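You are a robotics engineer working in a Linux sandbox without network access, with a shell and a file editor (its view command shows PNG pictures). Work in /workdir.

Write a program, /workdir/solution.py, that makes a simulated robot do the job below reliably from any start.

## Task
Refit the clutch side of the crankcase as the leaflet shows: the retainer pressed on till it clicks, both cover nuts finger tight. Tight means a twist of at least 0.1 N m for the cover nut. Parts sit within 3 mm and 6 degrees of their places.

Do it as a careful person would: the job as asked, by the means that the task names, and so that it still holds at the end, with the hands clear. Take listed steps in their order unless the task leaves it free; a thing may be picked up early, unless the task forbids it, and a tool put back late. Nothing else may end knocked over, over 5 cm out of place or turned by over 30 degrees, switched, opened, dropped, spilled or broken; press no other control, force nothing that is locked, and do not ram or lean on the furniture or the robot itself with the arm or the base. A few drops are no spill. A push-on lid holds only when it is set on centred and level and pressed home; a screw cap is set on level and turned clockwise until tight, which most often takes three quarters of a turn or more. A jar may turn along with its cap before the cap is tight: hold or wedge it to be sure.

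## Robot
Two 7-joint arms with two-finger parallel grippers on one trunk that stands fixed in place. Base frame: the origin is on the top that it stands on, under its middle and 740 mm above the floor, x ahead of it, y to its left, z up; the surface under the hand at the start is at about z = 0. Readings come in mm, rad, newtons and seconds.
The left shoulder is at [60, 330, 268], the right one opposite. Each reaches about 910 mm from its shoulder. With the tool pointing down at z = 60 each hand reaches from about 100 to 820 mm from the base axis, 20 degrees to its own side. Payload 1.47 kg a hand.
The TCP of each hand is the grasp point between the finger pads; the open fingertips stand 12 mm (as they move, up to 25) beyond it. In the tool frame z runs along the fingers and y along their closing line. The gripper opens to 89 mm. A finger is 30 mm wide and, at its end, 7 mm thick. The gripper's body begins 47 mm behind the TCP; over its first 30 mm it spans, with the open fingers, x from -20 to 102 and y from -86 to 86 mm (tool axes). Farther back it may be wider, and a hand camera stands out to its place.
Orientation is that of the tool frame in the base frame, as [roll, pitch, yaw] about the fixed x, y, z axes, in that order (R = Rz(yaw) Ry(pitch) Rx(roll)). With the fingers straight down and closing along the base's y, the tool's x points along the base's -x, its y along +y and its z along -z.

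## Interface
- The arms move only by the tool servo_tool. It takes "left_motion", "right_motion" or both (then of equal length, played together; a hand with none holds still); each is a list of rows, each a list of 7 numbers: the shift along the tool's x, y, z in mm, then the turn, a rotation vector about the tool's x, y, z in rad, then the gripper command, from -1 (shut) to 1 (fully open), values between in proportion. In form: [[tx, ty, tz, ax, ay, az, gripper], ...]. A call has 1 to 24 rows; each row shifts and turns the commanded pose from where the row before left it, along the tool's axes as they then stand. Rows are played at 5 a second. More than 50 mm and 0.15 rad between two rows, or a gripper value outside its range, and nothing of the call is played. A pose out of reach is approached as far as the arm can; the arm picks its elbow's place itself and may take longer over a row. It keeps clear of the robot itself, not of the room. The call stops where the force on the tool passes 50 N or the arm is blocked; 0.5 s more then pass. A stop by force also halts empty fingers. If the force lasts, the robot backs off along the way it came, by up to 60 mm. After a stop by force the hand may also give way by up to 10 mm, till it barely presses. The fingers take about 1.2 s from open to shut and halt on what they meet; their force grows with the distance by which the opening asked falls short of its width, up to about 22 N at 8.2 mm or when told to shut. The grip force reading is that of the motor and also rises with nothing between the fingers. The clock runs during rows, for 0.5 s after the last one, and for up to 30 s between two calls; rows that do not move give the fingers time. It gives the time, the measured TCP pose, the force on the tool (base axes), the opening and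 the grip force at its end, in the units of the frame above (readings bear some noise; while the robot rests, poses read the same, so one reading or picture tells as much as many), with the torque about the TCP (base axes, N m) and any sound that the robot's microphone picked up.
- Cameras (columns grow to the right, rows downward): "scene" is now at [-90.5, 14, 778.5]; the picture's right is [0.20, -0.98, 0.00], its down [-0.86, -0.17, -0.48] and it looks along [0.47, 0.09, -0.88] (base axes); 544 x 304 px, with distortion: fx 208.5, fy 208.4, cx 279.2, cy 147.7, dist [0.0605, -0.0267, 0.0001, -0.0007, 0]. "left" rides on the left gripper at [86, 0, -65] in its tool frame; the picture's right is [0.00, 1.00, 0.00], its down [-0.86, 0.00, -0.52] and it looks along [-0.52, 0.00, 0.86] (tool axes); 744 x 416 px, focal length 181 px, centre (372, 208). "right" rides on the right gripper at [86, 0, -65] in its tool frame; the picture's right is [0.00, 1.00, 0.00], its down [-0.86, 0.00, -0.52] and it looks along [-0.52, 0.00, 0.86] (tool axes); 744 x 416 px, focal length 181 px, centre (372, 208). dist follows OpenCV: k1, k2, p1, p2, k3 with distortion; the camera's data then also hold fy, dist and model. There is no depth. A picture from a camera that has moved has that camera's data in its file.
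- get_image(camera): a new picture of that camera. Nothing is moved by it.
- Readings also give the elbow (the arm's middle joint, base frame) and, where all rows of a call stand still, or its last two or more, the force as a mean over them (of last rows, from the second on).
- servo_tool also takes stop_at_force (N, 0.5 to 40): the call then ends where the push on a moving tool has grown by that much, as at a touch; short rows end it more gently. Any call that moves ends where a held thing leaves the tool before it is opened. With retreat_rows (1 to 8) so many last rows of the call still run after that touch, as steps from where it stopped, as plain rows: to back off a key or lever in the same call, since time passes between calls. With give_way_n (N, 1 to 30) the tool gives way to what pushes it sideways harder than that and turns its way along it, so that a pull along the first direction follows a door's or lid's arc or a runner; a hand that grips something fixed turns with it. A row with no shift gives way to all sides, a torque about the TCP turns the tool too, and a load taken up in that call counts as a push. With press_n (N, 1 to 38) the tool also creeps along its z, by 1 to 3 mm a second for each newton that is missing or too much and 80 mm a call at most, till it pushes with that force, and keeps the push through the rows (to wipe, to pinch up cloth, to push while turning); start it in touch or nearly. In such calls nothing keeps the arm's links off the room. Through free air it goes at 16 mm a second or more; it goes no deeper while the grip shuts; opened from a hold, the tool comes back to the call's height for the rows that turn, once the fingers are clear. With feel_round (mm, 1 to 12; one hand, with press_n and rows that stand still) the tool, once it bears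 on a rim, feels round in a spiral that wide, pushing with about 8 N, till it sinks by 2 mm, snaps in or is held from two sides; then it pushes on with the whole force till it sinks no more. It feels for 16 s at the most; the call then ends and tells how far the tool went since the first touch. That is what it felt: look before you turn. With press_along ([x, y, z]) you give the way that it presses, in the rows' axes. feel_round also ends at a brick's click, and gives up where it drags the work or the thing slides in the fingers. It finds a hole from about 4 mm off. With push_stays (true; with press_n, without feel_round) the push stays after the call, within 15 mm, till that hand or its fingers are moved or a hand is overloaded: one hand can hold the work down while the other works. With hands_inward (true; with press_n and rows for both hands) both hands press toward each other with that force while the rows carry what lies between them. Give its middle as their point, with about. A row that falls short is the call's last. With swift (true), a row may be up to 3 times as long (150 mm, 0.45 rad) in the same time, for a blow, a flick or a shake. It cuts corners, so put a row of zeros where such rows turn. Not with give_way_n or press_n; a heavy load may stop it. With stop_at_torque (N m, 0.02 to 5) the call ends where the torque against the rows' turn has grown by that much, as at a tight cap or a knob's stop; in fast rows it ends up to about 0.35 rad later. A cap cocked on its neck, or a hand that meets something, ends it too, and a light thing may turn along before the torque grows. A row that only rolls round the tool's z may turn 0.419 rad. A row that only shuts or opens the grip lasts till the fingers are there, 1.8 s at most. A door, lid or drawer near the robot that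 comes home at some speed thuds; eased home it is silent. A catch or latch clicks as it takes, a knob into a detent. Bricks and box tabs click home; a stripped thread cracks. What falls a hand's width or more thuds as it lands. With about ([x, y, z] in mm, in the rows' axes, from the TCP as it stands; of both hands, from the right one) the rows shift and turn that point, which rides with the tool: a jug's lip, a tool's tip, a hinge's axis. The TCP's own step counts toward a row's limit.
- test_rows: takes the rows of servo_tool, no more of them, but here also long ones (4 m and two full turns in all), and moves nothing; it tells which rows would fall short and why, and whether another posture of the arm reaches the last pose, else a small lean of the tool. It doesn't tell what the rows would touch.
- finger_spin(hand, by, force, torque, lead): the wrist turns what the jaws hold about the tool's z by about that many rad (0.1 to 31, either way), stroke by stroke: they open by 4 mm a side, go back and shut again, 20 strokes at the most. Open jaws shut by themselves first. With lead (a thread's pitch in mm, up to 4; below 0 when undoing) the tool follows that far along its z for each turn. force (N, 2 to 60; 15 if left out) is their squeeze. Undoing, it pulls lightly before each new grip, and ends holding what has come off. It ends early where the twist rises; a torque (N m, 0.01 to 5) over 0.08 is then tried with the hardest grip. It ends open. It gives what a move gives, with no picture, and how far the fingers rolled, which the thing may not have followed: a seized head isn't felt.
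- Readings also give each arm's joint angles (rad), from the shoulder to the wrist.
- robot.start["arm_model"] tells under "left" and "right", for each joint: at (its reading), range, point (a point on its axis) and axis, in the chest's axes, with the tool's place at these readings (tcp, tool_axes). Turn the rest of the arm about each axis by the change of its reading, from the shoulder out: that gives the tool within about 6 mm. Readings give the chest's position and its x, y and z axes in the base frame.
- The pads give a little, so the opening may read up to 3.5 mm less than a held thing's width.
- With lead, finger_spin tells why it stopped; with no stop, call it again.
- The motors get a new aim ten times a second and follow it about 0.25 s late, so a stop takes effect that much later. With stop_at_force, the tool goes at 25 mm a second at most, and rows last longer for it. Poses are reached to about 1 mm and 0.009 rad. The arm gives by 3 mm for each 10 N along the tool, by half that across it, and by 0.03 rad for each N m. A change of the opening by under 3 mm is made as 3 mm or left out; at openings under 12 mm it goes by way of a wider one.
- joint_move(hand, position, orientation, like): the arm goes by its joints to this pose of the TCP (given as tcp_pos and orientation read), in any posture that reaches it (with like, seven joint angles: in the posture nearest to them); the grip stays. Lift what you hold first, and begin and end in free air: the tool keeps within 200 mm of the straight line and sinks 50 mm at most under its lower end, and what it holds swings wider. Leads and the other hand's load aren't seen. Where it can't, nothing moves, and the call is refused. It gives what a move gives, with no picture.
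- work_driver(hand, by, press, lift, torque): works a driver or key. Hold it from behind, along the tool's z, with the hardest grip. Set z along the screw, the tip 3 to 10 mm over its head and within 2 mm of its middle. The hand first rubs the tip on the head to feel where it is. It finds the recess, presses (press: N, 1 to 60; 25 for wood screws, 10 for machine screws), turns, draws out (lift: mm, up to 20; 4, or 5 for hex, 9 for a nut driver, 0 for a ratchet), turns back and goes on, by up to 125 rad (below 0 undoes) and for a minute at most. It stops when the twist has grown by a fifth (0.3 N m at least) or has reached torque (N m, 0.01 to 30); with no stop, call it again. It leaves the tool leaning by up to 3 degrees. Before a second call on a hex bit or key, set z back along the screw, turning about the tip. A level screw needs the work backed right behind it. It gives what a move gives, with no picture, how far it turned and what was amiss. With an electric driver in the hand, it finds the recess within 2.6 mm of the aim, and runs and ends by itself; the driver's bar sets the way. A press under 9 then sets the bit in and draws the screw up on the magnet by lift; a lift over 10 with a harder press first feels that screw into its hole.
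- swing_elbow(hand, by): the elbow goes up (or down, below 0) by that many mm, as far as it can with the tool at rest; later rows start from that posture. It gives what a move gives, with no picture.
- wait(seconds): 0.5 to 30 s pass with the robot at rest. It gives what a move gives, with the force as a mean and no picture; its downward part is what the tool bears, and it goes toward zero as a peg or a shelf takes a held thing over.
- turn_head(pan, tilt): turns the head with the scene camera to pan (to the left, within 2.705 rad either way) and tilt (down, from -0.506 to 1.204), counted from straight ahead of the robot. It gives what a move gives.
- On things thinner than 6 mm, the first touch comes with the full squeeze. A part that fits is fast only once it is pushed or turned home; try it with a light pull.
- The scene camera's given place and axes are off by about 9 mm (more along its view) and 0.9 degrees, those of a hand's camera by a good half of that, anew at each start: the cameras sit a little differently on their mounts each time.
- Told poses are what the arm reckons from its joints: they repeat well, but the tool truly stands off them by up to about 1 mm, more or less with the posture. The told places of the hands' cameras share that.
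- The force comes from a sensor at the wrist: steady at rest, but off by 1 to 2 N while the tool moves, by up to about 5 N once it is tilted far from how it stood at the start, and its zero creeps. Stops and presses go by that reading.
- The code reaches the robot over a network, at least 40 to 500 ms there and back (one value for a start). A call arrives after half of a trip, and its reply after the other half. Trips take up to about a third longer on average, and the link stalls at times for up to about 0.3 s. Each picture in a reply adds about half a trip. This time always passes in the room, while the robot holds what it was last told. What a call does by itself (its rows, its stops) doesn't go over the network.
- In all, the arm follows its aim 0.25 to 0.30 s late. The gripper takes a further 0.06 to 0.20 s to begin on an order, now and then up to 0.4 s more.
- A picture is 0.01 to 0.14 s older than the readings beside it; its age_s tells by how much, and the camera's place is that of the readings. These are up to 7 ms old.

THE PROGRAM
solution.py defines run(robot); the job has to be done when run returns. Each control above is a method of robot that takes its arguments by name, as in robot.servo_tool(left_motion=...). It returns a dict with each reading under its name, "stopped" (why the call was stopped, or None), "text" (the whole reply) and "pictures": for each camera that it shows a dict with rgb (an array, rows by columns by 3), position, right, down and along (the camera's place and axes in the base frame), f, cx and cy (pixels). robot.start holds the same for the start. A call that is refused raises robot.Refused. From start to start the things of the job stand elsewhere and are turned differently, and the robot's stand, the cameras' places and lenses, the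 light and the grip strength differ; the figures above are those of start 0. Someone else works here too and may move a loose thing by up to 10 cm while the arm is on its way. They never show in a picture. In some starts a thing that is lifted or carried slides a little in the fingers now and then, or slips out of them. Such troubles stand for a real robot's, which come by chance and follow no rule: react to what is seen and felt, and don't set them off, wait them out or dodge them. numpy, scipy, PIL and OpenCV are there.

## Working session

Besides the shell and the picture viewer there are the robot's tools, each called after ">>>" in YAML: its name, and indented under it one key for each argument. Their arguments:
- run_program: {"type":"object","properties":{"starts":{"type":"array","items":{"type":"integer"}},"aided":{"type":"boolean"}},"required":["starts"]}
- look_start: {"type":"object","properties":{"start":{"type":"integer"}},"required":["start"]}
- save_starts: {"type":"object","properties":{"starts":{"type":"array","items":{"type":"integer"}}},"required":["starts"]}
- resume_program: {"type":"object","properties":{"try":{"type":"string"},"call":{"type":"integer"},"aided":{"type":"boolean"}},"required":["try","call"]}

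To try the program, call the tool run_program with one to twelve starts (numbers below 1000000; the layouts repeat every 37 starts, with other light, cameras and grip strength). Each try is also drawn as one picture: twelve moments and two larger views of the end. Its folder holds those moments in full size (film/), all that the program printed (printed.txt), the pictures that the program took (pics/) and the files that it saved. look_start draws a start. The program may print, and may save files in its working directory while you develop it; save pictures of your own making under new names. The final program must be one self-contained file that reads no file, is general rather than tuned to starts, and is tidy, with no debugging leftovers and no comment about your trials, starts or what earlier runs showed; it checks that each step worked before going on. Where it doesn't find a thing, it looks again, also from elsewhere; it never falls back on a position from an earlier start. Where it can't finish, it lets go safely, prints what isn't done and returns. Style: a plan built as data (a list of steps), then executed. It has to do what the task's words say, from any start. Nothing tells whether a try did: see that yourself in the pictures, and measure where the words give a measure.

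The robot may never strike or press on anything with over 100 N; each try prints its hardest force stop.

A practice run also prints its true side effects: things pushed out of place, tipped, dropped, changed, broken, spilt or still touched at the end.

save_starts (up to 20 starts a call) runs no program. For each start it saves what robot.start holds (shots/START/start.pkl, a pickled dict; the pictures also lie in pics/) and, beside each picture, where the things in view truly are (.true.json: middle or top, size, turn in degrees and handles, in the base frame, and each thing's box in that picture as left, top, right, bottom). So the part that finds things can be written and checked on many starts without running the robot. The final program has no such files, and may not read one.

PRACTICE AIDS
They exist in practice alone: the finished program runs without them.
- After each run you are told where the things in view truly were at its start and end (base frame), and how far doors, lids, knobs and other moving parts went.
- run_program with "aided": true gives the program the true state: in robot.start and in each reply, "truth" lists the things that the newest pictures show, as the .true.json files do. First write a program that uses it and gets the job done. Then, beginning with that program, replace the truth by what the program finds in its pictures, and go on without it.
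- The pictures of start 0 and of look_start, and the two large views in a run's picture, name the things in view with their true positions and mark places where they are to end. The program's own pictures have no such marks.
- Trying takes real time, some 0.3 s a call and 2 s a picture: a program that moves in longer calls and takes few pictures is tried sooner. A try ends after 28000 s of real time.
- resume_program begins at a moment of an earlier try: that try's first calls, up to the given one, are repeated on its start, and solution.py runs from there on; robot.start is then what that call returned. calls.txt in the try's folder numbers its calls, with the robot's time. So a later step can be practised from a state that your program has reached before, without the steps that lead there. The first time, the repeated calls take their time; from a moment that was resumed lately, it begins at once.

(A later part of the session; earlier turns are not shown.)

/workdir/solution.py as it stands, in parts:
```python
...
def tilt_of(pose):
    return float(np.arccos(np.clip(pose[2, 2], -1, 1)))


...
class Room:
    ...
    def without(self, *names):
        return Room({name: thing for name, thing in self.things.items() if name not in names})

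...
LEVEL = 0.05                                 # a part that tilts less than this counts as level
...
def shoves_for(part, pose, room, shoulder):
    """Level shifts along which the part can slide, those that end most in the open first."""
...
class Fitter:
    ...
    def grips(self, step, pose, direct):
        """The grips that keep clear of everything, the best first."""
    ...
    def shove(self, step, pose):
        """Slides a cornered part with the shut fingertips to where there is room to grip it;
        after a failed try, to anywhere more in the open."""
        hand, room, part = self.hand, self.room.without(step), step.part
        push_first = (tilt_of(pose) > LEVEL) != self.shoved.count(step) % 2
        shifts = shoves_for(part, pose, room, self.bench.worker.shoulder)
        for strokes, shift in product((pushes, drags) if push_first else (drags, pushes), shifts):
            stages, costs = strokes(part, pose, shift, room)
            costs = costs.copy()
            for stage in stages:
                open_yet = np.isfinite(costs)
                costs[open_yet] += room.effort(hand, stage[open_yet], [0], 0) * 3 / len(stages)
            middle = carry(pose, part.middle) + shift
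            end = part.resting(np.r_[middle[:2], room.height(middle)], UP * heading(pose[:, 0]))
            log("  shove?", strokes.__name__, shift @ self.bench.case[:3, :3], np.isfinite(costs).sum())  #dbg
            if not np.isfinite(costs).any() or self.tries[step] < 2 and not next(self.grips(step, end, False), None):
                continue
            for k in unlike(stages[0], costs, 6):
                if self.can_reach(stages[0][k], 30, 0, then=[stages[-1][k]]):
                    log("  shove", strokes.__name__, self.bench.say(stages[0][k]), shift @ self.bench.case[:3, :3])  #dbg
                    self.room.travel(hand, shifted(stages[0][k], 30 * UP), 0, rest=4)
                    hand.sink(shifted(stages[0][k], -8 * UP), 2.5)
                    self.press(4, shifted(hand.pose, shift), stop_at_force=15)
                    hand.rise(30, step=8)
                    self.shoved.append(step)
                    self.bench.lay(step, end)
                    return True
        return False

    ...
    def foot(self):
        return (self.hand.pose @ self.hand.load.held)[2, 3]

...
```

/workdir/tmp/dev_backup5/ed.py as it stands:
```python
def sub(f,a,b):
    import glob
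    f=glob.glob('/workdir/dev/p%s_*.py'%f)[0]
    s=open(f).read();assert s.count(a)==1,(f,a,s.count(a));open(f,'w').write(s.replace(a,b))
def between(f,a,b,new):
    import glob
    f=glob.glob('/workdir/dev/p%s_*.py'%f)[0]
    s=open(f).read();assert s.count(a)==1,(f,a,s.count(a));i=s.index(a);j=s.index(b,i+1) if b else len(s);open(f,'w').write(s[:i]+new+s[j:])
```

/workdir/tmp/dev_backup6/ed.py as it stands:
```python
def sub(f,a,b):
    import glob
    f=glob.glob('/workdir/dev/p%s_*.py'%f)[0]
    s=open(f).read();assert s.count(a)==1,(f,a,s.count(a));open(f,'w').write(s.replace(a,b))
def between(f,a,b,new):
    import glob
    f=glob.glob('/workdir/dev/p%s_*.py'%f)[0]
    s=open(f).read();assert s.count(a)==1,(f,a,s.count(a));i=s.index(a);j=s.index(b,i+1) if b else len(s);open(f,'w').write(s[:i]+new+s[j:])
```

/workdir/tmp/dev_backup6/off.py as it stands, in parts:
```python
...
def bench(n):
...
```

```bash
cd /workdir/dev; cat p4_hand.py p5_room.py p6_look.py
```

```text
from p3_vision import *
#---
# ---------------------------------------------------------------- the hands

SIDES = ("left", "right")
FULL_OPENING = 89.0
WRIST_BACK, WRIST_ASIDE = 247.0, 76.0        # from the TCP to the wrist's middle
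WRIST_NEAR, WRIST_FAR = 118.0, 643.0         # from the shoulder to the wrist's middle
UPPER_ARM, FOREARM, ELBOW_BULK = 297.0, 351.0, 130.0
FOREARM_DROOP = 0.222                        # of the forearm's axis, from the line elbow to wrist
MOST_TURN = 2.8                              # of the camera, from the arm's outer side


class Mishap(Exception):
    """Something did not go as meant; the step starts afresh."""


class Setback(Mishap):
    """A mishap that is not to be risked often: a thing is nowhere to be found, or the hand has met something."""


def pointing_down(at, yaw, lean=0.0):
    """A tool pose with the camera on the side `yaw`; a lean above 0 lifts the camera."""
    return frame(at, UP * yaw) @ frame(turn=(0, -lean, 0)) @ np.diag((1.0, -1.0, -1.0, 1.0))


class Hand:
    def __init__(self, robot, name, screens):
        self.robot, self.name, start = robot, name, robot.start
        self.sense = 1 if name == "left" else -1         # the arms' joints count as mirror images
        chest = frame(start["chest position"], np.transpose(start["chest axes"]))
        self.shoulder = carry(chest, start["arm_model"][name]["point"][1])
        self.eye, self.grey, self.offset = np.eye(4), np.zeros(3), np.zeros(3)
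        self.asked, self.load = FULL_OPENING, None
        self.wall = None                     # a pose on the wall, with y pointing into it
        self.screens = screens               # by name: the shapes, with poses, that block the view
        self.note(start)
        self.first_bearing = self.state()[1]

    def note(self, reply):
        def reading(what):
            return np.array(reply[f"{self.name}_{what}"], float)

        turn = Rotation.from_euler("xyz", reading("orientation")).as_matrix()
        self.pose = frame(reading("tcp_pos") + self.offset, turn)
        self.opening, self.force = float(reading("gripper_width")), reading("wrist_force")
        self.elbow, self.joints, self.reply = reading("elbow"), reading("joint angles"), reply

    def look(self):
        """A new picture; the camera's place also tells the tool's pose most exactly."""
        shot = Shot(self, self.robot.get_image(camera=self.name)["pictures"][self.name], self.opening)
        self.offset += shot.tool[:3, 3] - self.pose[:3, 3]
        self.pose = shot.tool
        shot.screens = list(self.screens.values())
        if self.load:
            shot.screens.append((self.load.part.shape, self.pose @ self.load.held))
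        return shot

    def to_arm(self, poses):
        """Poses as the arm sees them: radius, bearing and height from the shoulder's axis,
        the camera's turn from the outer side, and the tool's lean outward and sideways."""
        out = poses[..., :3, 3] - self.shoulder
        bearing = np.arctan2(out[..., 1], out[..., 0])
        x, z = poses[..., :3, 0], poses[..., :3, 2]
        level = x[..., :2] + z[..., :2] * x[..., 2:] / (1.000001 - z[..., 2:])
        turn = wrap(np.arctan2(level[..., 1], level[..., 0]) - bearing)
        lean, way = np.arccos(np.clip(-z[..., 2], -1, 1)), np.arctan2(z[..., 1], z[..., 0]) - bearing
        return np.stack([norm(out[..., :2]), bearing, poses[..., 2, 3], turn,
                         lean * np.cos(way), lean * np.sin(way)], -1)

    def from_arm(self, state):
        radius, bearing, z, turn, outward, sideways = state
        local = frame((radius, 0, z), (sideways, -outward, 0)) @ pointing_down((0, 0, 0), turn)
        return frame((*self.shoulder[:2], 0), UP * bearing) @ local

    def wrist(self, poses):
        along = poses[..., :3, 2]
        on_axis = poses[..., :3, 3] - WRIST_BACK * along
        inward = (self.shoulder - poses[..., :3, 3]) * (1, 1, 0)
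        aside = inward + (along - UP) * (inward * along).sum(-1, keepdims=True) / (along[..., 2:] - 1)
        return on_axis + WRIST_ASIDE * aside / norm(aside)[..., None]

    def posture(self, poses):
        """With the elbow upright: its room from the wall, and the sine of the wrist's bend."""
        out = self.wrist(poses) - self.shoulder
        span, level = norm(out), norm(out[:, :2])
        rise = np.arctan2(out[:, 2], level) + np.arccos(
            np.clip((UPPER_ARM ** 2 + span ** 2 - FOREARM ** 2) / (2 * UPPER_ARM * span), -1, 1))
        ahead, forward = UPPER_ARM * np.cos(rise), out * (1, 1, 0) / level[:, None]
        slope = np.arctan2(out[:, 2] - UPPER_ARM * np.sin(rise), level - ahead) - FOREARM_DROOP
        bend = (poses[:, :3, 2] * forward).sum(1) * np.sin(slope) - poses[:, 2, 2] * np.cos(slope)
        return self.room_at(self.shoulder + forward * ahead[:, None]), bend

    def room_at(self, elbow):
        return -carry(inverse(self.wall), elbow)[..., 1] - ELBOW_BULK

    def strain(self, poses):
        """About 0 for poses that the arm takes with ease, infinite for those out of reach."""
        span, turn = norm(self.wrist(poses) - self.shoulder), np.abs(self.to_arm(poses)[..., 3])
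        room, bend = self.posture(poses)
        cost = (np.maximum(190 - span, 0) / 70 + np.maximum(138 - span, 0) / 20 + np.maximum(span - 610, 0) / 50
                + 0.5 * (turn / MOST_TURN) ** 2 + 4 * np.maximum(0.33 - bend, 0))
        fits = (span > WRIST_NEAR) & (span < WRIST_FAR) & (turn < MOST_TURN) & (room > 5) & (bend > 0.12)
        return np.where(fits, cost, np.inf)

    def state(self):
        """The present pose as the arm sees it, with the camera's turn counted as the wrist has it."""
        state, turn = self.to_arm(self.pose), self.sense * self.joints[6]
        state[3] = turn + wrap(state[3] - turn)
        return state

    def swing(self, end, tuck=None, step=30.0):
        """Poses from here to another round the shoulder, so the wrist never winds up.
        `tuck` gives a radius, and perhaps a turn of the camera, to keep on the way."""
        states = [self.state(), self.to_arm(end)]
        if tuck:
            states[1:1] = [np.array([tuck[0], state[1], max(state[2], 230), (*tuck, state[3])[1], 0, 0])
                           for state in states]
        poses = [self.pose]
        for a, b in zip(states, states[1:]):
            change = np.abs(b - a)
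            length = norm(np.array([change[0], change[1] * max(a[0], b[0]), change[2]]))
            turn = abs(b[1] + b[3] - a[1] - a[3]) + norm(change[4:]) + change[1] * max(norm(a[4:]), norm(b[4:]))
            count = int(max(length / step, turn / 0.135)) + 1
            poses += [self.from_arm(a + (b - a) * (k + 1) / count) for k in range(count)]
        return np.array(poses)

    def rows(self, poses):
        poses = [self.pose] + list(poses)
        steps = [inverse(a) @ b for a, b in zip(poses, poses[1:])]
        grip = float(np.clip(2 * self.asked / FULL_OPENING - 1, -1, 1))
        return [[*map(float, step[:3, 3]), *map(float, rotvec(step)), grip] for step in steps]

    def can_follow(self, route, *then):
        """Whether the arm can follow a route, and go on from its end to some more poses."""
        if route is None or any(ease.min() < min(ease[0], 0) for ease in self.posture(np.array([self.pose, *route, *then]))):
            log("  no route" if route is None else "  bad posture")  #dbg
            return False
        picked = np.unique(np.linspace(0, len(route) - 1, 24 - len(then)).round().astype(int))
        try:
            reply = self.robot.test_rows(**{self.name + "_motion": self.rows([*(route[k] for k in picked), *then])})
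        except self.robot.Refused:
            return False
        if "every row is in reach" not in reply["text"]: log("  test_rows", self.to_arm([route[-1], *then][-1]), self.joints, reply["text"][:200].replace("\n", " "))  #dbg
        return "every row is in reach" in reply["text"]

    def play(self, poses, rest=1, **options):
        """Runs through the poses and rests for some rows. Tells whether it got to the end."""
        poses = list(poses) or [self.pose]
        rows = self.rows(poses + poses[-1:] * rest)
        for first in range(0, len(rows), 24):
            self.note(self.robot.servo_tool(**{self.name + "_motion": rows[first:first + 24]}, **options))
            if self.load and not self.holds():
                raise Mishap("it slipped out of the fingers")
            if self.reply["stopped"] or "out of reach" in self.reply["text"]:
                return False
        return norm(self.pose[:3, 3] - poses[-1][:3, 3]) < 8 and np.abs(self.pose - poses[-1])[:3, :3].max() < 0.06

    def follow(self, poses, rest):
        """Plays a route; where the elbow can reach the wall, bit by bit and with an eye on it."""
        while self.room_at(self.shoulder) < UPPER_ARM:
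            if self.room_at(self.elbow) < min(self.posture(self.pose[None])[0][0] - 10, 45):
                self.raise_elbow(0)
            room = self.room_at(self.elbow)
            count = max(int(room / 25), 1)
            if count >= len(poses):
                break
            if not self.play(poses[:count], 0) or self.room_at(self.elbow) < min(room, 0):
                log("  elbow at the wall", room, self.room_at(self.elbow))  #dbg
                return False
            poses = poses[count:]
        return self.play(poses, rest)

    def holds(self):
        return self.opening > self.load.width - 5 and "left the tool" not in self.reply["text"]

    def move(self, end, step=30.0, rest=1, **options):
        return self.play(straight(self.pose, end, step), rest, **options)

    def rise(self, by, **options):
        return self.move(shifted(self.pose, UP * by), **options)

    def sink(self, end, step=1.5, force=4.0):
        """Goes gently down to a pose. Tells whether it got there without a touch."""
        return self.pose[2, 3] < end[2, 3] or self.move(end, step, stop_at_force=force)

    def set_opening(self, opening):
        self.asked = min(opening, FULL_OPENING)
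        if not self.play([]):
            self.play([])

    def raise_elbow(self, slack):
        """Brings the elbow back over the arm if it has swung out to the side."""
        across = np.cross(self.wrist(self.pose) - self.shoulder, UP)
        if abs((self.elbow - self.shoulder) @ across) > slack * norm(across):
            log("  raise elbow", self.joints, self.room_at(self.elbow))  #dbg
            self.note(self.robot.swing_elbow(hand=self.name, by=150))
            log("  raised", self.joints, self.room_at(self.elbow))  #dbg

    def wrist_flipped(self):
        return abs(self.joints[4]) > 1.9 or self.joints[5] < -0.1

    def wound_up(self):
        return abs(self.joints[2]) > 2.0 or self.wrist_flipped()

    def unwind(self, pose):
        """Goes by the joints to a pose high over the bench, in the plainest posture."""
        like = [float(-self.sense * self.to_arm(pose)[1]), -0.2, 0, 1.7, 0, 1.7, 0]
        self.note(self.robot.joint_move(hand=self.name, position=pose[:3, 3].tolist(), like=like,
                                        orientation=Rotation.from_matrix(pose[:3, :3]).as_euler("xyz").tolist()))
        log("  unwound", self.joints)  #dbg


def straight(start, end, step=30.0):
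    shift, turn = end[:3, 3] - start[:3, 3], rotvec(end[:3, :3] @ start[:3, :3].T)
    count = int(max(norm(shift) / step, norm(turn) / 0.135)) + 1
    return [nudged(start, np.r_[shift, turn] * (k + 1) / count) for k in range(count)]
from p4_hand import *
#---
# ---------------------------------------------------------------- keeping clear

CELL, CORNER, CELLS = 2.0, np.array([-400.0, -1200.0]), (800, 1200)
MARGINS = (2, 5, 10, 15, 22)                 # by which obstacles are widened, level by level
LOWEST_FLIGHT, TOO_TALL = 42.0, 400.0


def finger_points(opening):
    profile = ((0, 0), (3.5, 0), (7, 0), (7, 8), (12, 17), (12, 28), (20, 38), (0, 10), (0, 22))
    return np.array([(x, side * (opening / 2 + out), tip_reach(opening) - back)
                     for x in np.linspace(-15, 15, 9) for side in (1, -1) for out, back in profile])


def body_points(opening):
    half, tip = opening / 2, tip_reach(opening)
    links = [(x, side * (half + out), tip - back) for x in (-16, 0, 16) for side in (1, -1)
             for out, back in ((12, 46), (26, 54), (36, 62))]
    body = [(x, y, z) for xs, z in (((-20, 0, 20), -46), ((-38, 38), -76), ((-38, 38), -125))
            for x in xs for y in np.linspace(-54, 54, 7)]
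    camera = [(x, y, z) for x, z, half in ((48, -72, 26), (66, -72, 26), (84, -61, 19), (102, -60, 19), (106, -90, 26))
              for y in np.linspace(-half, half, 4)]
    wrist = [(x, y, z) for x, y in polygon(48, 8) for z in (-170, -215, -260)]
    return np.array(links + body + camera + wrist)


def carry_all(poses, points):
    return points @ poses[:, :3, :3].transpose(0, 2, 1) + poses[:, None, :3, 3]


class Room:
    """What stands where on the bench, kept as maps of height."""

    def __init__(self, things=()):
        self.things, self._maps = dict(things), {}

    def put(self, name, shape, pose):
        self.things[name], self._maps = (shape, pose), {}

    def remove(self, name):
        if self.things.pop(name, None):
            self._maps = {}

    def without(self, *names):
        return Room({name: thing for name, thing in self.things.items() if name not in names})

    def map(self, level):
        """Heights, widened by the level's margin. The arms get none: the robot keeps clear of itself."""
        if None not in self._maps:
            solids = [carry(pose, [(*corner, z) for corner in corners for z in (foot, top)])
                      for shape, pose in self.things.values() for corners, foot, top in shape.solids]
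            heights = self._maps[None] = np.zeros(CELLS, np.float32)
            for points in sorted(solids, key=lambda points: points[:, 2].max()):
                hull = cv2.convexHull(np.round((points[:, 1::-1] - CORNER[::-1]) / CELL * 16).astype(np.int32))
                cv2.fillConvexPoly(heights, hull, float(points[:, 2].max()), shift=4)
        if level not in self._maps:
            widened = cv2.dilate(self.without(*SIDES).map(None), disc(MARGINS[level] / CELL))
            self._maps[level] = np.maximum(widened, self._maps[None])
        return self._maps[level]

    def height(self, points, level=None):
        cell = np.clip(np.rint((points[..., :2] - CORNER) / CELL).astype(int), 0, np.subtract(CELLS, 1))
        return self.map(level)[cell[..., 0], cell[..., 1]]

    def gap(self, points, level):
        return (points[..., 2] - self.height(points, level)).min(-1)

    def headroom(self, hand, poses, opening, level, wide):
        """How far the hand could sink from each pose before it meets something: the fingers
        with the margin of one level, the rest of the hand and its arm with a wider one."""
        wrist = hand.wrist(poses)[:, None]
        centres = wrist + np.linspace(0, 0.6, 5)[:, None] * (hand.shoulder - wrist)
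        ball = np.r_[np.c_[polygon(45, 8), np.full(8, -25)], [(0, 0, -50)]]
        arm = (centres[:, :, None] + ball).reshape(len(poses), 5 * len(ball), 3)
        bulk = np.concatenate([carry_all(poses, body_points(opening)), arm], 1)
        return np.minimum(self.gap(carry_all(poses, finger_points(opening)), level), self.gap(bulk, wide) - 2)

    def effort(self, hand, poses, openings, least):
        """How hard it is to work at each pose: infinite with less than the least headroom."""
        efforts = hand.strain(poses)
        for some in np.array_split(np.flatnonzero(np.isfinite(efforts)), len(poses) // 400 + 1):
            tight, roomy = (np.min([self.headroom(hand, poses[some], opening, *levels) for opening in openings], 0)
                            for levels in ((0, 1), (1, 3)))
            efforts[some] += np.where(tight > least, np.clip(-roomy / 4, 0, 1.2) + np.maximum(-tight / 5, 0), np.inf)
        return efforts

    def lift_for(self, hand, poses, opening):
        """How much higher each pose has to be to be passed through at speed."""
        points = finger_points(opening)
        gap = self.headroom(hand, poses, opening, 3, 4)
        if hand.load:
            outline = carry(hand.load.held, hand.load.part.hull)
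            gap = np.minimum(gap, self.gap(carry_all(poses, outline), 4))
            points = np.vstack([points, outline])
        return np.maximum(np.maximum(16 - gap, LOWEST_FLIGHT - carry_all(poses, points)[..., 2].min(1)), 0)

    def route(self, hand, end, opening=None):
        """Poses that lead up, across and down to `end`, no higher than need be."""
        openings = {hand.opening, hand.opening if opening is None else opening}
        turn = np.copysign(1.6, hand.state()[3] + hand.to_arm(end)[3])
        for tuck in (None, (180,), (175, turn), (175, -turn)):
            poses = hand.swing(end, tuck)
            lift = np.max([self.lift_for(hand, poses, each) for each in openings], 0)
            if lift.max() < TOO_TALL:
                break
        else:
            return None
        way = np.r_[0, np.cumsum(norm(np.diff(poses[:, :2, 3], axis=0)) + 8)]
        poses[:, 2, 3] = (poses[:, 2, 3] + lift - 0.6 * np.maximum(np.abs(way - way[:, None]) - 20, 0)).max(1)
        corners = [hand.pose, *poses, end]
        return [pose for a, b in zip(corners, corners[1:]) if np.abs(a - b).max() > 1e-6
                for pose in straight(a, b, 40.0 if abs(a[2, 3] - b[2, 3]) < 30 else 30.0)] or [end]

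    def travel(self, hand, end, opening=None, rest=1):
        """Goes to a pose in free air; the fingers take the new opening on the way."""
        route = self.route(hand, end, opening)
        if opening is not None:
            hand.asked = min(opening, FULL_OPENING)
        if route is None:
            raise Mishap("no way leads there")
        if not hand.follow(route, rest):
            reason = hand.reply["stopped"] or "the arm could not get there"
            raise Setback(reason) if "force" in reason else Mishap(reason)
        if rest:
            hand.raise_elbow(70)
        if hand.wrist_flipped():
            log("  wound", hand.joints, hand.to_arm(hand.pose))  #dbg
            raise Mishap("the wrist has flipped over")

    def regroup(self, hand, bearing):
        """Brings the arm to its plainest posture: as far as it can by rows, then by its joints."""
        pose = hand.from_arm([400, bearing, 460, 0, 0, 0])
        route = self.route(hand, pose)
        if hand.wrist_flipped() or not (hand.can_follow(route) and hand.follow(route, 1)):
            hand.rise(max(380 - hand.pose[2, 3], 0))
        if hand.pose[2, 3] > 230:
            hand.unwind(pose)


def disc(radius):
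    ticks = np.arange(-int(radius), int(radius) + 1)
    return (np.hypot(ticks, ticks[:, None]) <= radius + 0.3).astype(np.uint8)
from p5_room import *
#---
# ---------------------------------------------------------------- where to look from

def camera_at(place, yaw, lean):
    tool = pointing_down((0, 0, 0), yaw, lean)
    return shifted(tool, place - (tool @ MOUNT)[:3, 3])


def look_from(hand, room, poses, costs):
    """A picture from the cheapest of the poses to which the arm can follow the route."""
    opening = None if hand.load else FULL_OPENING
    for k in np.argsort(costs)[:12]:
        if np.isfinite(costs[k]) and hand.can_follow(room.route(hand, poses[k], opening)):
            room.travel(hand, poses[k], opening, rest=2)
            return hand.look()
    return None


def overview(hand, room, spot, height):
    """A picture from high over a spot, or from as near to that as the arm comes."""
    out = (spot - hand.shoulder) * (1, 1, 0)
    choices = np.array([(by, lean) for by in np.arange(-240, 321, 40) for lean in (0.3, 0, -0.25)])
    poses = np.array([camera_at(spot + by * out / norm(out) + UP * height, heading(out), lean) for by, lean in choices])
    poses[:, 2, 3] += room.lift_for(hand, poses, FULL_OPENING)
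    costs = np.abs(choices[:, 0]) / 120 - choices[:, 1] + 2 * hand.strain(poses)
    return look_from(hand, room, poses, np.where(hand.to_arm(poses)[:, 0] > 130, costs, np.inf))


def close_up(hand, room, target, earlier=(), height=115.0):
    """A near picture of a point, from another side than the earlier ones."""
    bearing = heading(target - hand.shoulder)
    poses = np.array([camera_at(target + (back * np.cos(yaw), back * np.sin(yaw), height), yaw, lean)
                      for yaw in bearing + np.radians(np.arange(-140, 141, 20))
                      for lean in (0, 0.3, 0.6, -0.3) for back in (-50, -15, 30, 75, 120, 170)])
    opening = hand.opening if hand.load else FULL_OPENING
    poses[:, 2, 3] += room.lift_for(hand, poses, opening)
    cameras = poses @ MOUNT
    rays = target - cameras[:, :3, 3]
    below = np.arctan2((rays * cameras[:, :3, 1]).sum(1), (rays * cameras[:, :3, 2]).sum(1))
    sight = target - np.linspace(0.1, 1, 40)[:, None] * rays[:, None]
    cost = (norm(rays) / 60 + hand.strain(poses) + 3 * (room.gap(sight, 1) < 0)
            + norm(poses[:, :3, 3] - hand.pose[:3, 3]) / 900 + norm(poses[:, :3, 0] - hand.pose[:3, 0]) / 8)
    cost[(below < -0.62) | (below > (0.0 if hand.load else 0.45))] = np.inf
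    for shot in earlier:
        seen = target - shot.camera[:3, 3]
        cost += 7 * np.maximum(0.7 - norm(rays / norm(rays)[:, None] - seen / norm(seen)), 0)
    return look_from(hand, room, poses, cost)
```

```bash
cd /workdir/dev; python - <<'EOF'
from ed import *
sub(10, '''        after a failed try, to anywhere more in the open."""
        hand, room, part = self.hand, self.room.without(step), step.part
        push_first = (tilt_of(pose) > LEVEL) != self.shoved.count(step) % 2
        shifts = shoves_for(part, pose, room, self.bench.worker.shoulder)
''', '''        after a failed try, also just farther from the arm's foot."""
        hand, room, part, shoulder = self.hand, self.room.without(step), step.part, self.bench.worker.shoulder
        push_first = (tilt_of(pose) > LEVEL) != self.shoved.count(step) % 2
        shifts = shoves_for(part, pose, room, shoulder)
''')
sub(10, '''            if not np.isfinite(costs).any() or self.tries[step] < 2 and not next(self.grips(step, end, False), None):
                continue
''', '''            will_do = self.tries[step] > 1 and shift @ (middle - shoulder) > 0
            if not np.isfinite(costs).any() or not (will_do or next(self.grips(step, end, False), None)):
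                continue
''')
EOF
python build.py final; cd ..; python -m pyflakes solution.py 2>&1 | head; awk 'length>125' solution.py | wc -l; sed -n 1,180p solution.py
```

```text
2087 lines
python3.13: No module named pyflakes
1
from dataclasses import dataclass
from functools import lru_cache
from itertools import product
from typing import Callable

import cv2
import numpy as np
from scipy import ndimage, optimize
from scipy.spatial.transform import Rotation

UP = np.array([0.0, 0.0, 1.0])


# ---------------------------------------------------------------- poses (4 x 4, mm)

def frame(at=(0, 0, 0), turn=(0, 0, 0)):
    """The pose with its origin at `at`, turned by a rotation vector or matrix."""
    pose = np.eye(4)
    turn = np.asarray(turn, float)
    pose[:3, :3] = turn if turn.ndim == 2 else cv2.Rodrigues(turn)[0]
    pose[:3, 3] = at
    return pose


def inverse(pose):
    return frame(-pose[:3, :3].T @ pose[:3, 3], pose[:3, :3].T)


def carry(pose, points):
    return np.asarray(points, float) @ pose[:3, :3].T + pose[:3, 3]


def nudged(pose, step):
    """The pose shifted by step[:3] and turned about its origin by step[3:], in the outer axes."""
    return frame(pose[:3, 3] + step[:3], frame(turn=step[3:6])[:3, :3] @ pose[:3, :3])


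def shifted(pose, by):
    pose = pose.copy()
    pose[..., :3, 3] += by
    return pose


def rotvec(matrix):
    return Rotation.from_matrix(matrix[:3, :3]).as_rotvec()


def heading(vector):
    return float(np.arctan2(vector[1], vector[0]))


def tilt_of(pose):
    return float(np.arccos(np.clip(pose[2, 2], -1, 1)))


def wrap(angle, period=2 * np.pi):
    return (angle + period / 2) % period - period / 2


def norm(vector):
    return np.linalg.norm(vector, axis=-1)


def polygon(radius, sides, at=(0, 0), phase=0.0):
    angle = phase + np.arange(sides) * 2 * np.pi / sides
    return np.c_[np.cos(angle), np.sin(angle)] * radius + at


def rectangle(x0, x1, y0, y1):
    return np.array([(x1, y0), (x1, y1), (x0, y1), (x0, y0)], float)


def mirrored(half):
    """A counter-clockwise outline from its corners at y > 0, given by falling x."""
    return np.array(list(half) + [(x, -y) for x, y in reversed(half)], float)


# ---------------------------------------------------------------- shapes

class Shape:
    """The edges that a camera sees of a thing, and the convex solids that hide them."""

    def __init__(self, pitch):
        self.pitch = pitch
        self.edges = np.zeros((0, 7))        # point, tangent, shade
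        self.flanks = np.zeros((0, 4))       # point on a round solid's axis, radius
        self.solids = []                     # outline, foot, top
        self._faces = None

    def _add(self, points, tangents, z, dark):
        rows = np.zeros((len(points), 7))
        rows[:, :2], rows[:, 2], rows[:, 3:5], rows[:, 6] = points, z, tangents, dark
        self.edges = np.vstack([self.edges, rows])
        return self

    def line(self, a, b, z, dark=0, gap=0.0):
        a, b = np.asarray(a, float), np.asarray(b, float)
        length = norm(b - a)
        if length <= 2 * gap:
            return self
        count = max(1, round((length - 2 * gap) / self.pitch))
        along = gap + (np.arange(count) + 0.5) / count * (length - 2 * gap)
        return self._add(a + np.outer(along, b - a) / length, (b - a) / length, z, dark)

    def outline(self, corners, z, dark=0, gap=0.0):
        for a, b in zip(corners, np.roll(corners, -1, axis=0)):
            self.line(a, b, z, dark, gap)
        return self

    def circle(self, radius, z, at=(0, 0), dark=0, count=None, arc=(0, 2 * np.pi)):
        count = count or max(8, round((arc[1] - arc[0]) * radius / self.pitch))
        angle = arc[0] + (np.arange(count) + 0.5) / count * (arc[1] - arc[0])
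        out = np.c_[np.cos(angle), np.sin(angle)]
        return self._add(out * radius + at, out[:, ::-1] * (-1, 1), z, dark)

    def post(self, at, foot, top):
        count = round((top - foot) / self.pitch)
        heights = foot + (np.arange(count) + 0.5) / count * (top - foot)
        self.edges = np.vstack([self.edges, [(*at, z, 0, 0, 1, 0) for z in heights]])
        return self

    def block(self, corners, foot, top):
        self.solids.append((np.asarray(corners, float), foot, top))
        return self

    def rod(self, radius, foot, top, at=(0, 0), flanks=True, solid=True):
        count = round((top - foot) / self.pitch) if flanks else 0
        rows = [(*at, foot + (k + 0.5) / count * (top - foot), radius) for k in range(count)]
        self.flanks = np.vstack([self.flanks, np.reshape(rows, (-1, 4))])
        return self.block(polygon(radius, 16, at), foot, top) if solid else self

    def faces(self):
        """Per solid: the outward normals of its faces, and their distances from the origin."""
        if self._faces is None:
            most = max(len(corners) for corners, _, _ in self.solids) + 2
            self._faces = np.zeros((len(self.solids), most, 4))
            for faces, (corners, foot, top) in zip(self._faces, self.solids):
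                side = np.roll(corners, -1, axis=0) - corners
                out = side[:, ::-1] * (1, -1) / norm(side)[:, None]
                faces[:] = (0, 0, 1, top)
                faces[:len(out) + 1] = np.r_[np.c_[out, 0 * out[:, 0], (out * corners).sum(1)], [(0, 0, -1, -foot)]]
        return self._faces[..., :3], self._faces[..., 3]

    def hides(self, points, eye, skin=0.3):
        """Which of the points a solid hides from the eye; all in the shape's frame."""
        out, limit = self.faces()
        heights = out @ points.T
        rate = (out @ eye)[..., None] - heights
        when = (limit[..., None] - skin - heights) / np.where(np.abs(rate) < 1e-9, 1e-9, rate)
        return (np.where(rate <= -1e-9, when, 0).max(1) < np.where(rate > -1e-9, when, 1).min(1)).any(0)

    def seen_from(self, eye):
        """The edges that show from the eye, with the flanks of the round solids."""
        rows = [self.edges]
        toward = eye[:2] - self.flanks[:, :2]
        across = np.c_[-toward[:, 1], toward[:, 0]] / (norm(toward)[:, None] + 1e-9)
        steep = norm(toward) < 0.2 * np.abs(eye[2] - self.flanks[:, 2])
        for side in (1, -1):
            flank = np.zeros((len(toward), 7))
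            flank[:, :3], flank[:, 5] = self.flanks[:, :3], 1
            flank[:, :2] += side * across * self.flanks[:, 3:]
            rows.append(flank[~steep])
        rows = np.vstack(rows)
        return rows[self.shows(rows, eye)]

    def shows(self, rows, eye):
        side_in_view = np.cross(eye - rows[:, :3], rows[:, 3:6])[:, 2] > 0
        return ~self.hides(rows[:, :3], eye) & ~(side_in_view & (np.abs(rows[:, 6]) == 2))

    def corners(self):
        return np.vstack([np.c_[corners, np.full(len(corners), z)]
                          for corners, foot, top in self.solids for z in (foot, top)])


# Shades of an edge: the outline's inside is DARK or LIGHT against its outside. Twice that
# marks an edge that shows only against the background, not against its own side face.
DARK, LIGHT = 1, -1
STUDS = (70.0, 110.0)
BASE_PLATE = mirrored([(180, 70), (-90, 70)])
DECK = mirrored([(145, 36), (36.5, 55.7), (-43, 55.7), (-65.8, 30.8)])
```

```bash
cd /workdir; rm -rf tmp/dev_backup7; cp -r dev tmp/dev_backup7; cp solution.py tmp/final_a.py; grep -n -i -E "debug|trial|start [0-9]|#dbg|log\(" solution.py | head; awk 'length>125 {print FILENAME": "FNR}' solution.py
```

```text
332:        light = np.log(sample(self.rgb, pixels.reshape(len(pixels), -1, 2)).reshape(points.shape) + 12)
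476:    light = np.log(view.mean(2) + 10)
solution.py: 1076
```

>>> run_program:
  starts: [184,285,1036,1037,1038,1039,1040,1041]

```text
start 184: the program ran to its end; ended at 979 s after 354 calls; force stops 0; side effects: none; picture: runs/057_start184/film.png
truly, at the start (base frame, mm): needle bearing middle [293.0, 457.0, 7.0], turned 54.0 degrees; clutch drum middle [655.0, 557.0, 18.0], turned -133.0 degrees; rim sprocket middle [396.0, 565.0, 4.0], turned -124.0 degrees; steel side plate middle [179.0, 143.0, 23.0], turned -132.0 degrees; sprocket cover middle [269.0, 29.0, 18.0], turned -143.0 degrees; push-on retainer middle [533.0, 432.0, 15.0], turned -10.0 degrees; cover nut middle [217.0, 296.0, 6.0], turned 157.0 degrees; clutch leaflet middle [614.0, 73.0, 133.0], turned -130.0 degrees; narrow parts board middle [149.0, 111.0, 11.0], turned -132.0 degrees
truly, at the end (base frame, mm): steel side plate middle [330.0, 255.0, 71.0], turned -135.0 degrees; sprocket cover middle [369.0, 294.0, 89.0], turned -135.0 degrees; cover nut middle [317.0, 242.0, 101.0], turned 114.0 degrees; cover nut middle [345.0, 270.0, 101.0], turned -3.0 degrees; narrow parts board middle [149.0, 111.0, 11.0], turned -132.0 degrees; clutch leaflet middle [614.0, 73.0, 133.0], turned -130.0 degrees; square parts board middle [622.0, 454.0, 8.0], turned -106.0 degrees
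All is fitted and checked.

start 285: the program ran to its end; ended at 1169 s after 505 calls; force stops 0; side effects: none; picture: runs/057_start285/film.png
truly, at the start (base frame, mm): needle bearing middle [438.0, -555.0, 7.0], turned -43.0 degrees; clutch drum middle [795.0, -756.0, 13.0], turned 66.0 degrees; rim sprocket middle [567.0, -707.0, 4.0], turned -41.0 degrees; steel side plate middle [473.0, -146.0, 23.0], turned 168.0 degrees; sprocket cover middle [239.0, -256.0, 18.0], turned 134.0 degrees; push-on retainer middle [754.0, -614.0, 15.0], turned -121.0 degrees; cover nut middle [385.0, -449.0, 6.0], turned -124.0 degrees; cover nut middle [209.0, -346.0, 6.0], turned -91.0 degrees; clutch leaflet middle [279.0, -649.0, 133.0], turned 131.0 degrees; narrow parts board middle [430.0, -137.0, 11.0], turned 168.0 degrees
truly, at the end (base frame, mm): needle bearing middle [532.0, -465.0, 74.0], turned -53.0 degrees; clutch drum middle [531.0, -465.0, 68.0], turned -165.0 degrees; rim sprocket middle [531.0, -465.0, 73.0], turned -46.0 degrees; steel side plate middle [468.0, -401.0, 71.0], turned 135.0 degrees; sprocket cover middle [506.0, -442.0, 89.0], turned 135.0 degrees; push-on retainer middle [532.0, -465.0, 86.0], turned -115.0 degrees; cover nut middle [482.0, -416.0, 101.0], turned -2.0 degrees; cover nut middle [454.0, -387.0, 101.0], turned -125.0 degrees; narrow parts board middle [430.0, -137.0, 11.0], turned 168.0 degrees; clutch leaflet middle [279.0, -649.0, 133.0], turned 131.0 degrees; square parts board middle [670.0, -623.0, 8.0], turned 135.0 degrees
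cover on the studs: the arm could not get there
All is fitted and checked.

start 1036: the program ran to its end; ended at 867 s after 297 calls; force stops 0; side effects: none; picture: runs/057_start1036/film.png
truly, at the start (base frame, mm): needle bearing middle [210.0, 331.0, 7.0], turned -91.0 degrees; clutch drum middle [252.0, 455.0, 13.0], turned -125.0 degrees; rim sprocket middle [525.0, 255.0, 4.0], turned 107.0 degrees; steel side plate middle [180.0, 151.0, 23.0], turned -148.0 degrees; sprocket cover middle [302.0, 41.0, 18.0], turned -155.0 degrees; push-on retainer middle [610.0, 531.0, 15.0], turned 158.0 degrees; cover nut middle [279.0, 397.0, 6.0], turned -136.0 degrees; clutch leaflet middle [688.0, 139.0, 133.0], turned -135.0 degrees; narrow parts board middle [142.0, 128.0, 11.0], turned -148.0 degrees
truly, at the end (base frame, mm): steel side plate middle [330.0, 255.0, 71.0], turned -135.0 degrees; sprocket cover middle [370.0, 294.0, 89.0], turned -135.0 degrees; cover nut middle [345.0, 270.0, 101.0], turned 178.0 degrees; cover nut middle [317.0, 242.0, 101.0], turned 117.0 degrees; narrow parts board middle [142.0, 128.0, 11.0], turned -148.0 degrees; square parts board middle [576.0, 444.0, 8.0], turned -150.0 degrees; clutch leaflet middle [688.0, 139.0, 133.0], turned -135.0 degrees
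All is fitted and checked.

start 1037: the program ran to its end; ended at 1008 s after 351 calls; force stops 0; side effects: none; picture: runs/057_start1037/film.png
truly, at the start (base frame, mm): needle bearing middle [505.0, 578.0, 7.0], turned -114.0 degrees; clutch drum middle [803.0, 588.0, 20.0], turned -121.0 degrees; rim sprocket middle [634.0, 763.0, 4.0], turned -99.0 degrees; steel side plate middle [284.0, 412.0, 23.0], turned -107.0 degrees; sprocket cover middle [424.0, 43.0, 18.0], turned 97.0 degrees; push-on retainer middle [704.0, 396.0, 5.0], turned -130.0 degrees; cover nut middle [392.0, 492.0, 6.0], turned 162.0 degrees; cover nut middle [527.0, 245.0, 6.0], turned -179.0 degrees; clutch leaflet middle [774.0, 188.0, 133.0], turned -138.0 degrees; narrow parts board middle [271.0, 370.0, 11.0], turned -107.0 degrees
truly, at the end (base frame, mm): sprocket cover middle [511.0, 436.0, 89.0], turned -135.0 degrees; cover nut middle [486.0, 412.0, 101.0], turned 88.0 degrees; cover nut middle [458.0, 383.0, 101.0], turned -169.0 degrees; narrow parts board middle [271.0, 370.0, 11.0], turned -107.0 degrees; clutch leaflet middle [774.0, 188.0, 133.0], turned -138.0 degrees; square parts board middle [707.0, 631.0, 8.0], turned -139.0 degrees
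clutch drum on the bearing: it slipped out of the fingers
clutch drum on the bearing: it slipped out of the fingers
All is fitted and checked.

start 1038: the program ran to its end; ended at 929 s after 293 calls; force stops 0; side effects: none; picture: runs/057_start1038/film.png
truly, at the start (base frame, mm): needle bearing middle [412.0, 216.0, 7.0], turned 149.0 degrees; clutch drum middle [631.0, 684.0, 13.0], turned 21.0 degrees; rim sprocket middle [352.0, 470.0, 4.0], turned -44.0 degrees; steel side plate middle [173.0, 162.0, 23.0], turned -130.0 degrees; sprocket cover middle [250.0, 38.0, 18.0], turned 29.0 degrees; push-on retainer middle [307.0, 433.0, 5.0], turned 177.0 degrees; cover nut middle [205.0, 310.0, 6.0], turned 105.0 degrees; cover nut middle [377.0, 123.0, 6.0], turned 59.0 degrees; clutch leaflet middle [597.0, 53.0, 133.0], turned -146.0 degrees; square parts board middle [589.0, 493.0, 8.0], turned -135.0 degrees; narrow parts board middle [144.0, 128.0, 11.0], turned -130.0 degrees
truly, at the end (base frame, mm): sprocket cover middle [406.0, 329.0, 89.0], turned -135.0 degrees; cover nut middle [380.0, 306.0, 101.0], turned 135.0 degrees; cover nut middle [352.0, 277.0, 101.0], turned 58.0 degrees; narrow parts board middle [144.0, 128.0, 11.0], turned -130.0 degrees; clutch leaflet middle [597.0, 53.0, 133.0], turned -146.0 degrees; square parts board middle [589.0, 493.0, 8.0], turned -135.0 degrees
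All is fitted and checked.

start 1039: the program ran to its end; ended at 1065 s after 412 calls; force stops 0; side effects: none; picture: runs/057_start1039/film.png
truly, at the start (base frame, mm): needle bearing middle [165.0, 739.0, 7.0], turned -3.0 degrees; clutch drum middle [334.0, 736.0, 18.0], turned -49.0 degrees; rim sprocket middle [426.0, 467.0, 4.0], turned 19.0 degrees; steel side plate middle [228.0, 133.0, 23.0], turned -84.0 degrees; sprocket cover middle [482.0, 48.0, 18.0], turned -104.0 degrees; push-on retainer middle [392.0, 581.0, 5.0], turned 155.0 degrees; cover nut middle [442.0, 235.0, 6.0], turned -23.0 degrees; cover nut middle [17.0, 141.0, 6.0], turned 157.0 degrees; clutch leaflet middle [578.0, 479.0, 133.0], turned -91.0 degrees; narrow parts board middle [233.0, 89.0, 11.0], turned -84.0 degrees; square parts board middle [244.0, 639.0, 8.0], turned -86.0 degrees
truly, at the end (base frame, mm): steel side plate middle [253.0, 315.0, 71.0], turned -90.0 degrees; sprocket cover middle [254.0, 370.0, 89.0], turned -90.0 degrees; cover nut middle [253.0, 295.0, 101.0], turned -4.0 degrees; cover nut middle [253.0, 335.0, 101.0], turned -169.0 degrees; narrow parts board middle [233.0, 89.0, 11.0], turned -84.0 degrees; clutch leaflet middle [578.0, 479.0, 133.0], turned -91.0 degrees; square parts board middle [244.0, 639.0, 8.0], turned -86.0 degrees
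rim sprocket on the splines: the rim sprocket does not sit right
cover on the studs: it slipped out of the fingers
All is fitted and checked.

start 1040: the program ran to its end; ended at 992 s after 341 calls; force stops 0; side effects: none; picture: runs/057_start1040/film.png
truly, at the start (base frame, mm): needle bearing middle [602.0, 387.0, 17.0], turned -97.0 degrees; clutch drum middle [598.0, 638.0, 13.0], turned 174.0 degrees; rim sprocket middle [310.0, 448.0, 4.0], turned 119.0 degrees; steel side plate middle [127.0, 200.0, 23.0], turned -148.0 degrees; sprocket cover middle [157.0, -69.0, 18.0], turned 15.0 degrees; push-on retainer middle [477.0, 229.0, 5.0], turned 133.0 degrees; cover nut middle [359.0, 131.0, 6.0], turned -97.0 degrees; square parts board middle [569.0, 420.0, 8.0], turned -141.0 degrees; clutch leaflet middle [667.0, 161.0, 133.0], turned -125.0 degrees
truly, at the end (base frame, mm): sprocket cover middle [370.0, 293.0, 89.0], turned -135.0 degrees; cover nut middle [345.0, 270.0, 101.0], turned -123.0 degrees; cover nut middle [317.0, 242.0, 101.0], turned -150.0 degrees; narrow parts board middle [89.0, 177.0, 11.0], turned -148.0 degrees; clutch leaflet middle [667.0, 161.0, 133.0], turned -125.0 degrees; square parts board middle [569.0, 420.0, 8.0], turned -141.0 degrees
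rim sprocket on the splines: the rim sprocket does not sit right
All is fitted and checked.

start 1041: the program ran to its end; ended at 968 s after 320 calls; force stops 0; side effects: none; picture: runs/057_start1041/film.png
truly, at the start (base frame, mm): needle bearing middle [711.0, 335.0, 7.0], turned 147.0 degrees; clutch drum middle [564.0, 314.0, 13.0], turned -78.0 degrees; rim sprocket middle [682.0, 579.0, 14.0], turned 53.0 degrees; steel side plate middle [244.0, 218.0, 23.0], turned -123.0 degrees; sprocket cover middle [318.0, 86.0, 18.0], turned -137.0 degrees; push-on retainer middle [759.0, 414.0, 5.0], turned -138.0 degrees; cover nut middle [459.0, 232.0, 6.0], turned 30.0 degrees; cover nut middle [318.0, 355.0, 9.0], turned 61.0 degrees; square parts board middle [618.0, 542.0, 8.0], turned -136.0 degrees; clutch leaflet middle [585.0, 51.0, 133.0], turned -140.0 degrees; narrow parts board middle [220.0, 181.0, 11.0], turned -123.0 degrees
truly, at the end (base frame, mm): sprocket cover middle [441.0, 364.0, 89.0], turned -135.0 degrees; cover nut middle [416.0, 341.0, 101.0], turned 12.0 degrees; cover nut middle [387.0, 313.0, 101.0], turned 129.0 degrees; narrow parts board middle [220.0, 181.0, 11.0], turned -123.0 degrees; clutch leaflet middle [585.0, 51.0, 133.0], turned -140.0 degrees; square parts board middle [618.0, 542.0, 8.0], turned -136.0 degrees
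needle bearing on the shaft: it is no longer where it was
All is fitted and checked.
```

View /workdir/runs/057_start1040/film.png

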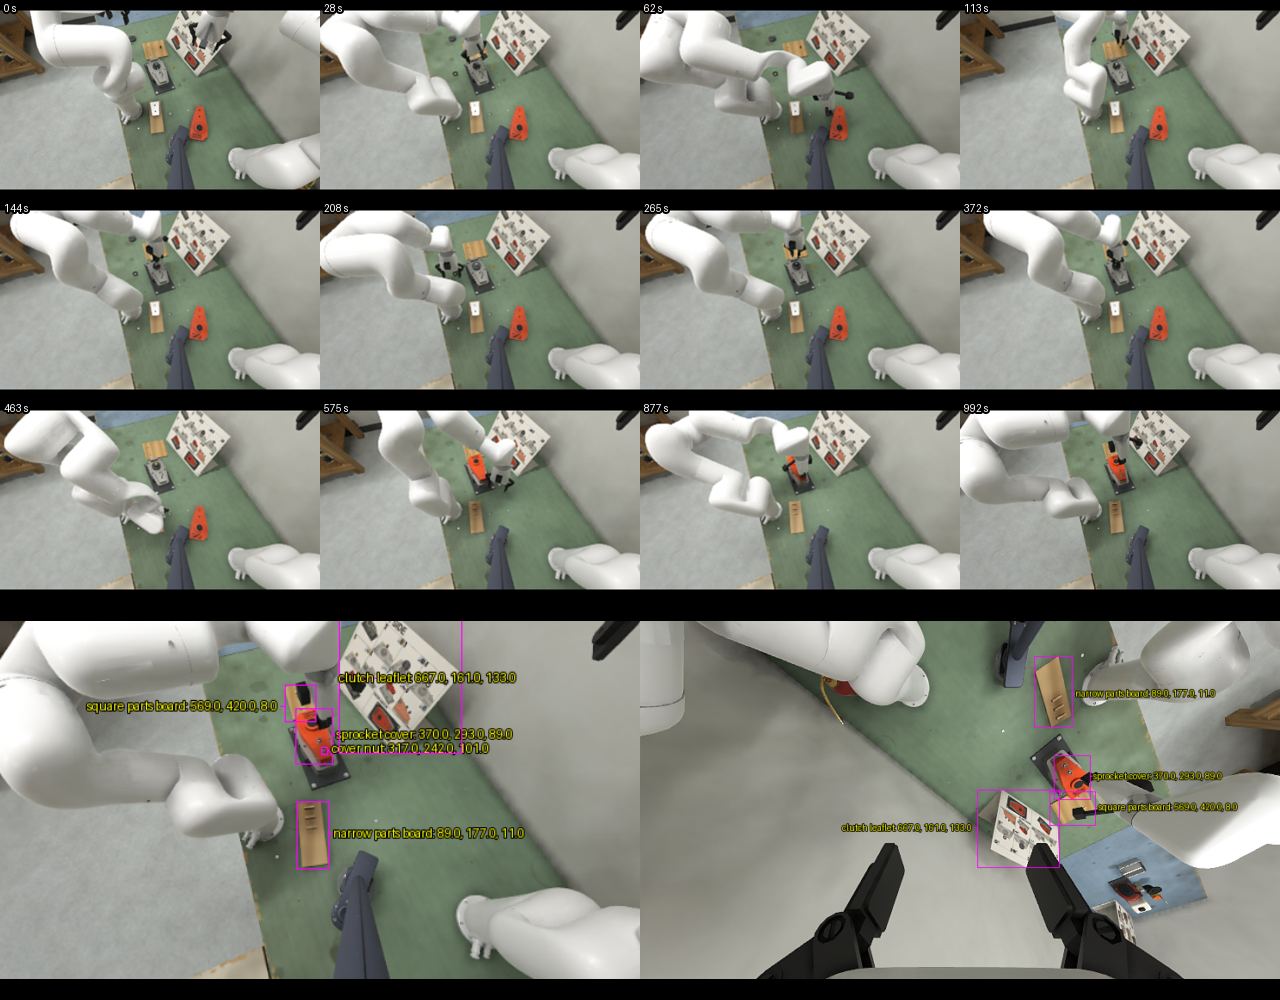

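```bash
cd /workdir; ls runs/057_start1040 runs/057_start1040/film; head -c 1500 runs/057_start1040/calls.txt; sed -n 1076p solution.py
```

```text
runs/057_start1040:
calls.txt
film
film.png
pics
printed.txt
solution.py

runs/057_start1040/film:
00_0s.png
01_28s.png
02_62s.png
03_113s.png
04_144s.png
05_208s.png
06_265s.png
07_372s.png
08_463s.png
09_575s.png
10_877s.png
11_992s.png
1 8.8 s servo_tool
2 11.9 s servo_tool
3 15.6 s servo_tool
4 17.1 s swing_elbow
5 17.3 s get_image
6 21.8 s servo_tool
7 22.0 s get_image
8 26.6 s servo_tool
9 27.7 s swing_elbow
10 27.9 s get_image
11 33.6 s test_rows
12 38.8 s servo_tool
13 39.0 s get_image
14 39.4 s test_rows
15 42.4 s servo_tool
16 43.6 s swing_elbow
17 43.9 s get_image
18 44.3 s test_rows
19 47.0 s servo_tool
20 47.3 s get_image
21 47.7 s test_rows
22 50.9 s servo_tool
23 52.0 s swing_elbow
24 52.3 s get_image
25 52.7 s test_rows
26 55.8 s servo_tool
27 56.1 s get_image
28 56.5 s test_rows
29 59.2 s servo_tool
30 59.5 s get_image
31 59.9 s test_rows
32 62.5 s servo_tool
33 62.7 s get_image
34 93.1 s test_rows
35 98.7 s servo_tool
36 98.9 s get_image
37 99.9 s test_rows
38 104.7 s servo_tool
39 104.9 s get_image
40 108.8 s test_rows
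41 113.4 s servo_tool
42 113.6 s get_image
43 115.6 s servo_tool
44 117.4 s servo_tool
45 119.3 s servo_tool
46 121.1 s servo_tool
47 121.3 s get_image
48 123.7 s servo_tool
49 124.1 s test_rows
50 127.2 s servo_tool
51 127.5 s get_image
52 129.1 s servo_tool
53 131.3 s servo_tool
54 136.4 s servo_tool
55 138.0 s servo_tool
56 139.8 s servo_tool
57 141.8 s servo_tool
58 142.0 s get_image
59 144.3 s servo_tool
60 146.6 s servo_tool
61 149.4 s servo_tool
62 151.2 s servo_tool
63 151.6 s test_rows
64 155.9 s servo_tool
65 156.2 s get_image
66 157.5 s test_rows
67 159.8 s servo_tool
68 160.1 s get_image
69 163.3 s test_rows
70 166.3 s servo_tool
71 167.7 s swing_elbow
72 167.9 s g             (0, 30, 120, 124), 2 * np.pi, (0.12, 0.26, 0.45, 3.04), 50.5, (0, 23, 34), (60, 23), (-0.5, -0.25, 0, 0.25, 0.5), 72)
```

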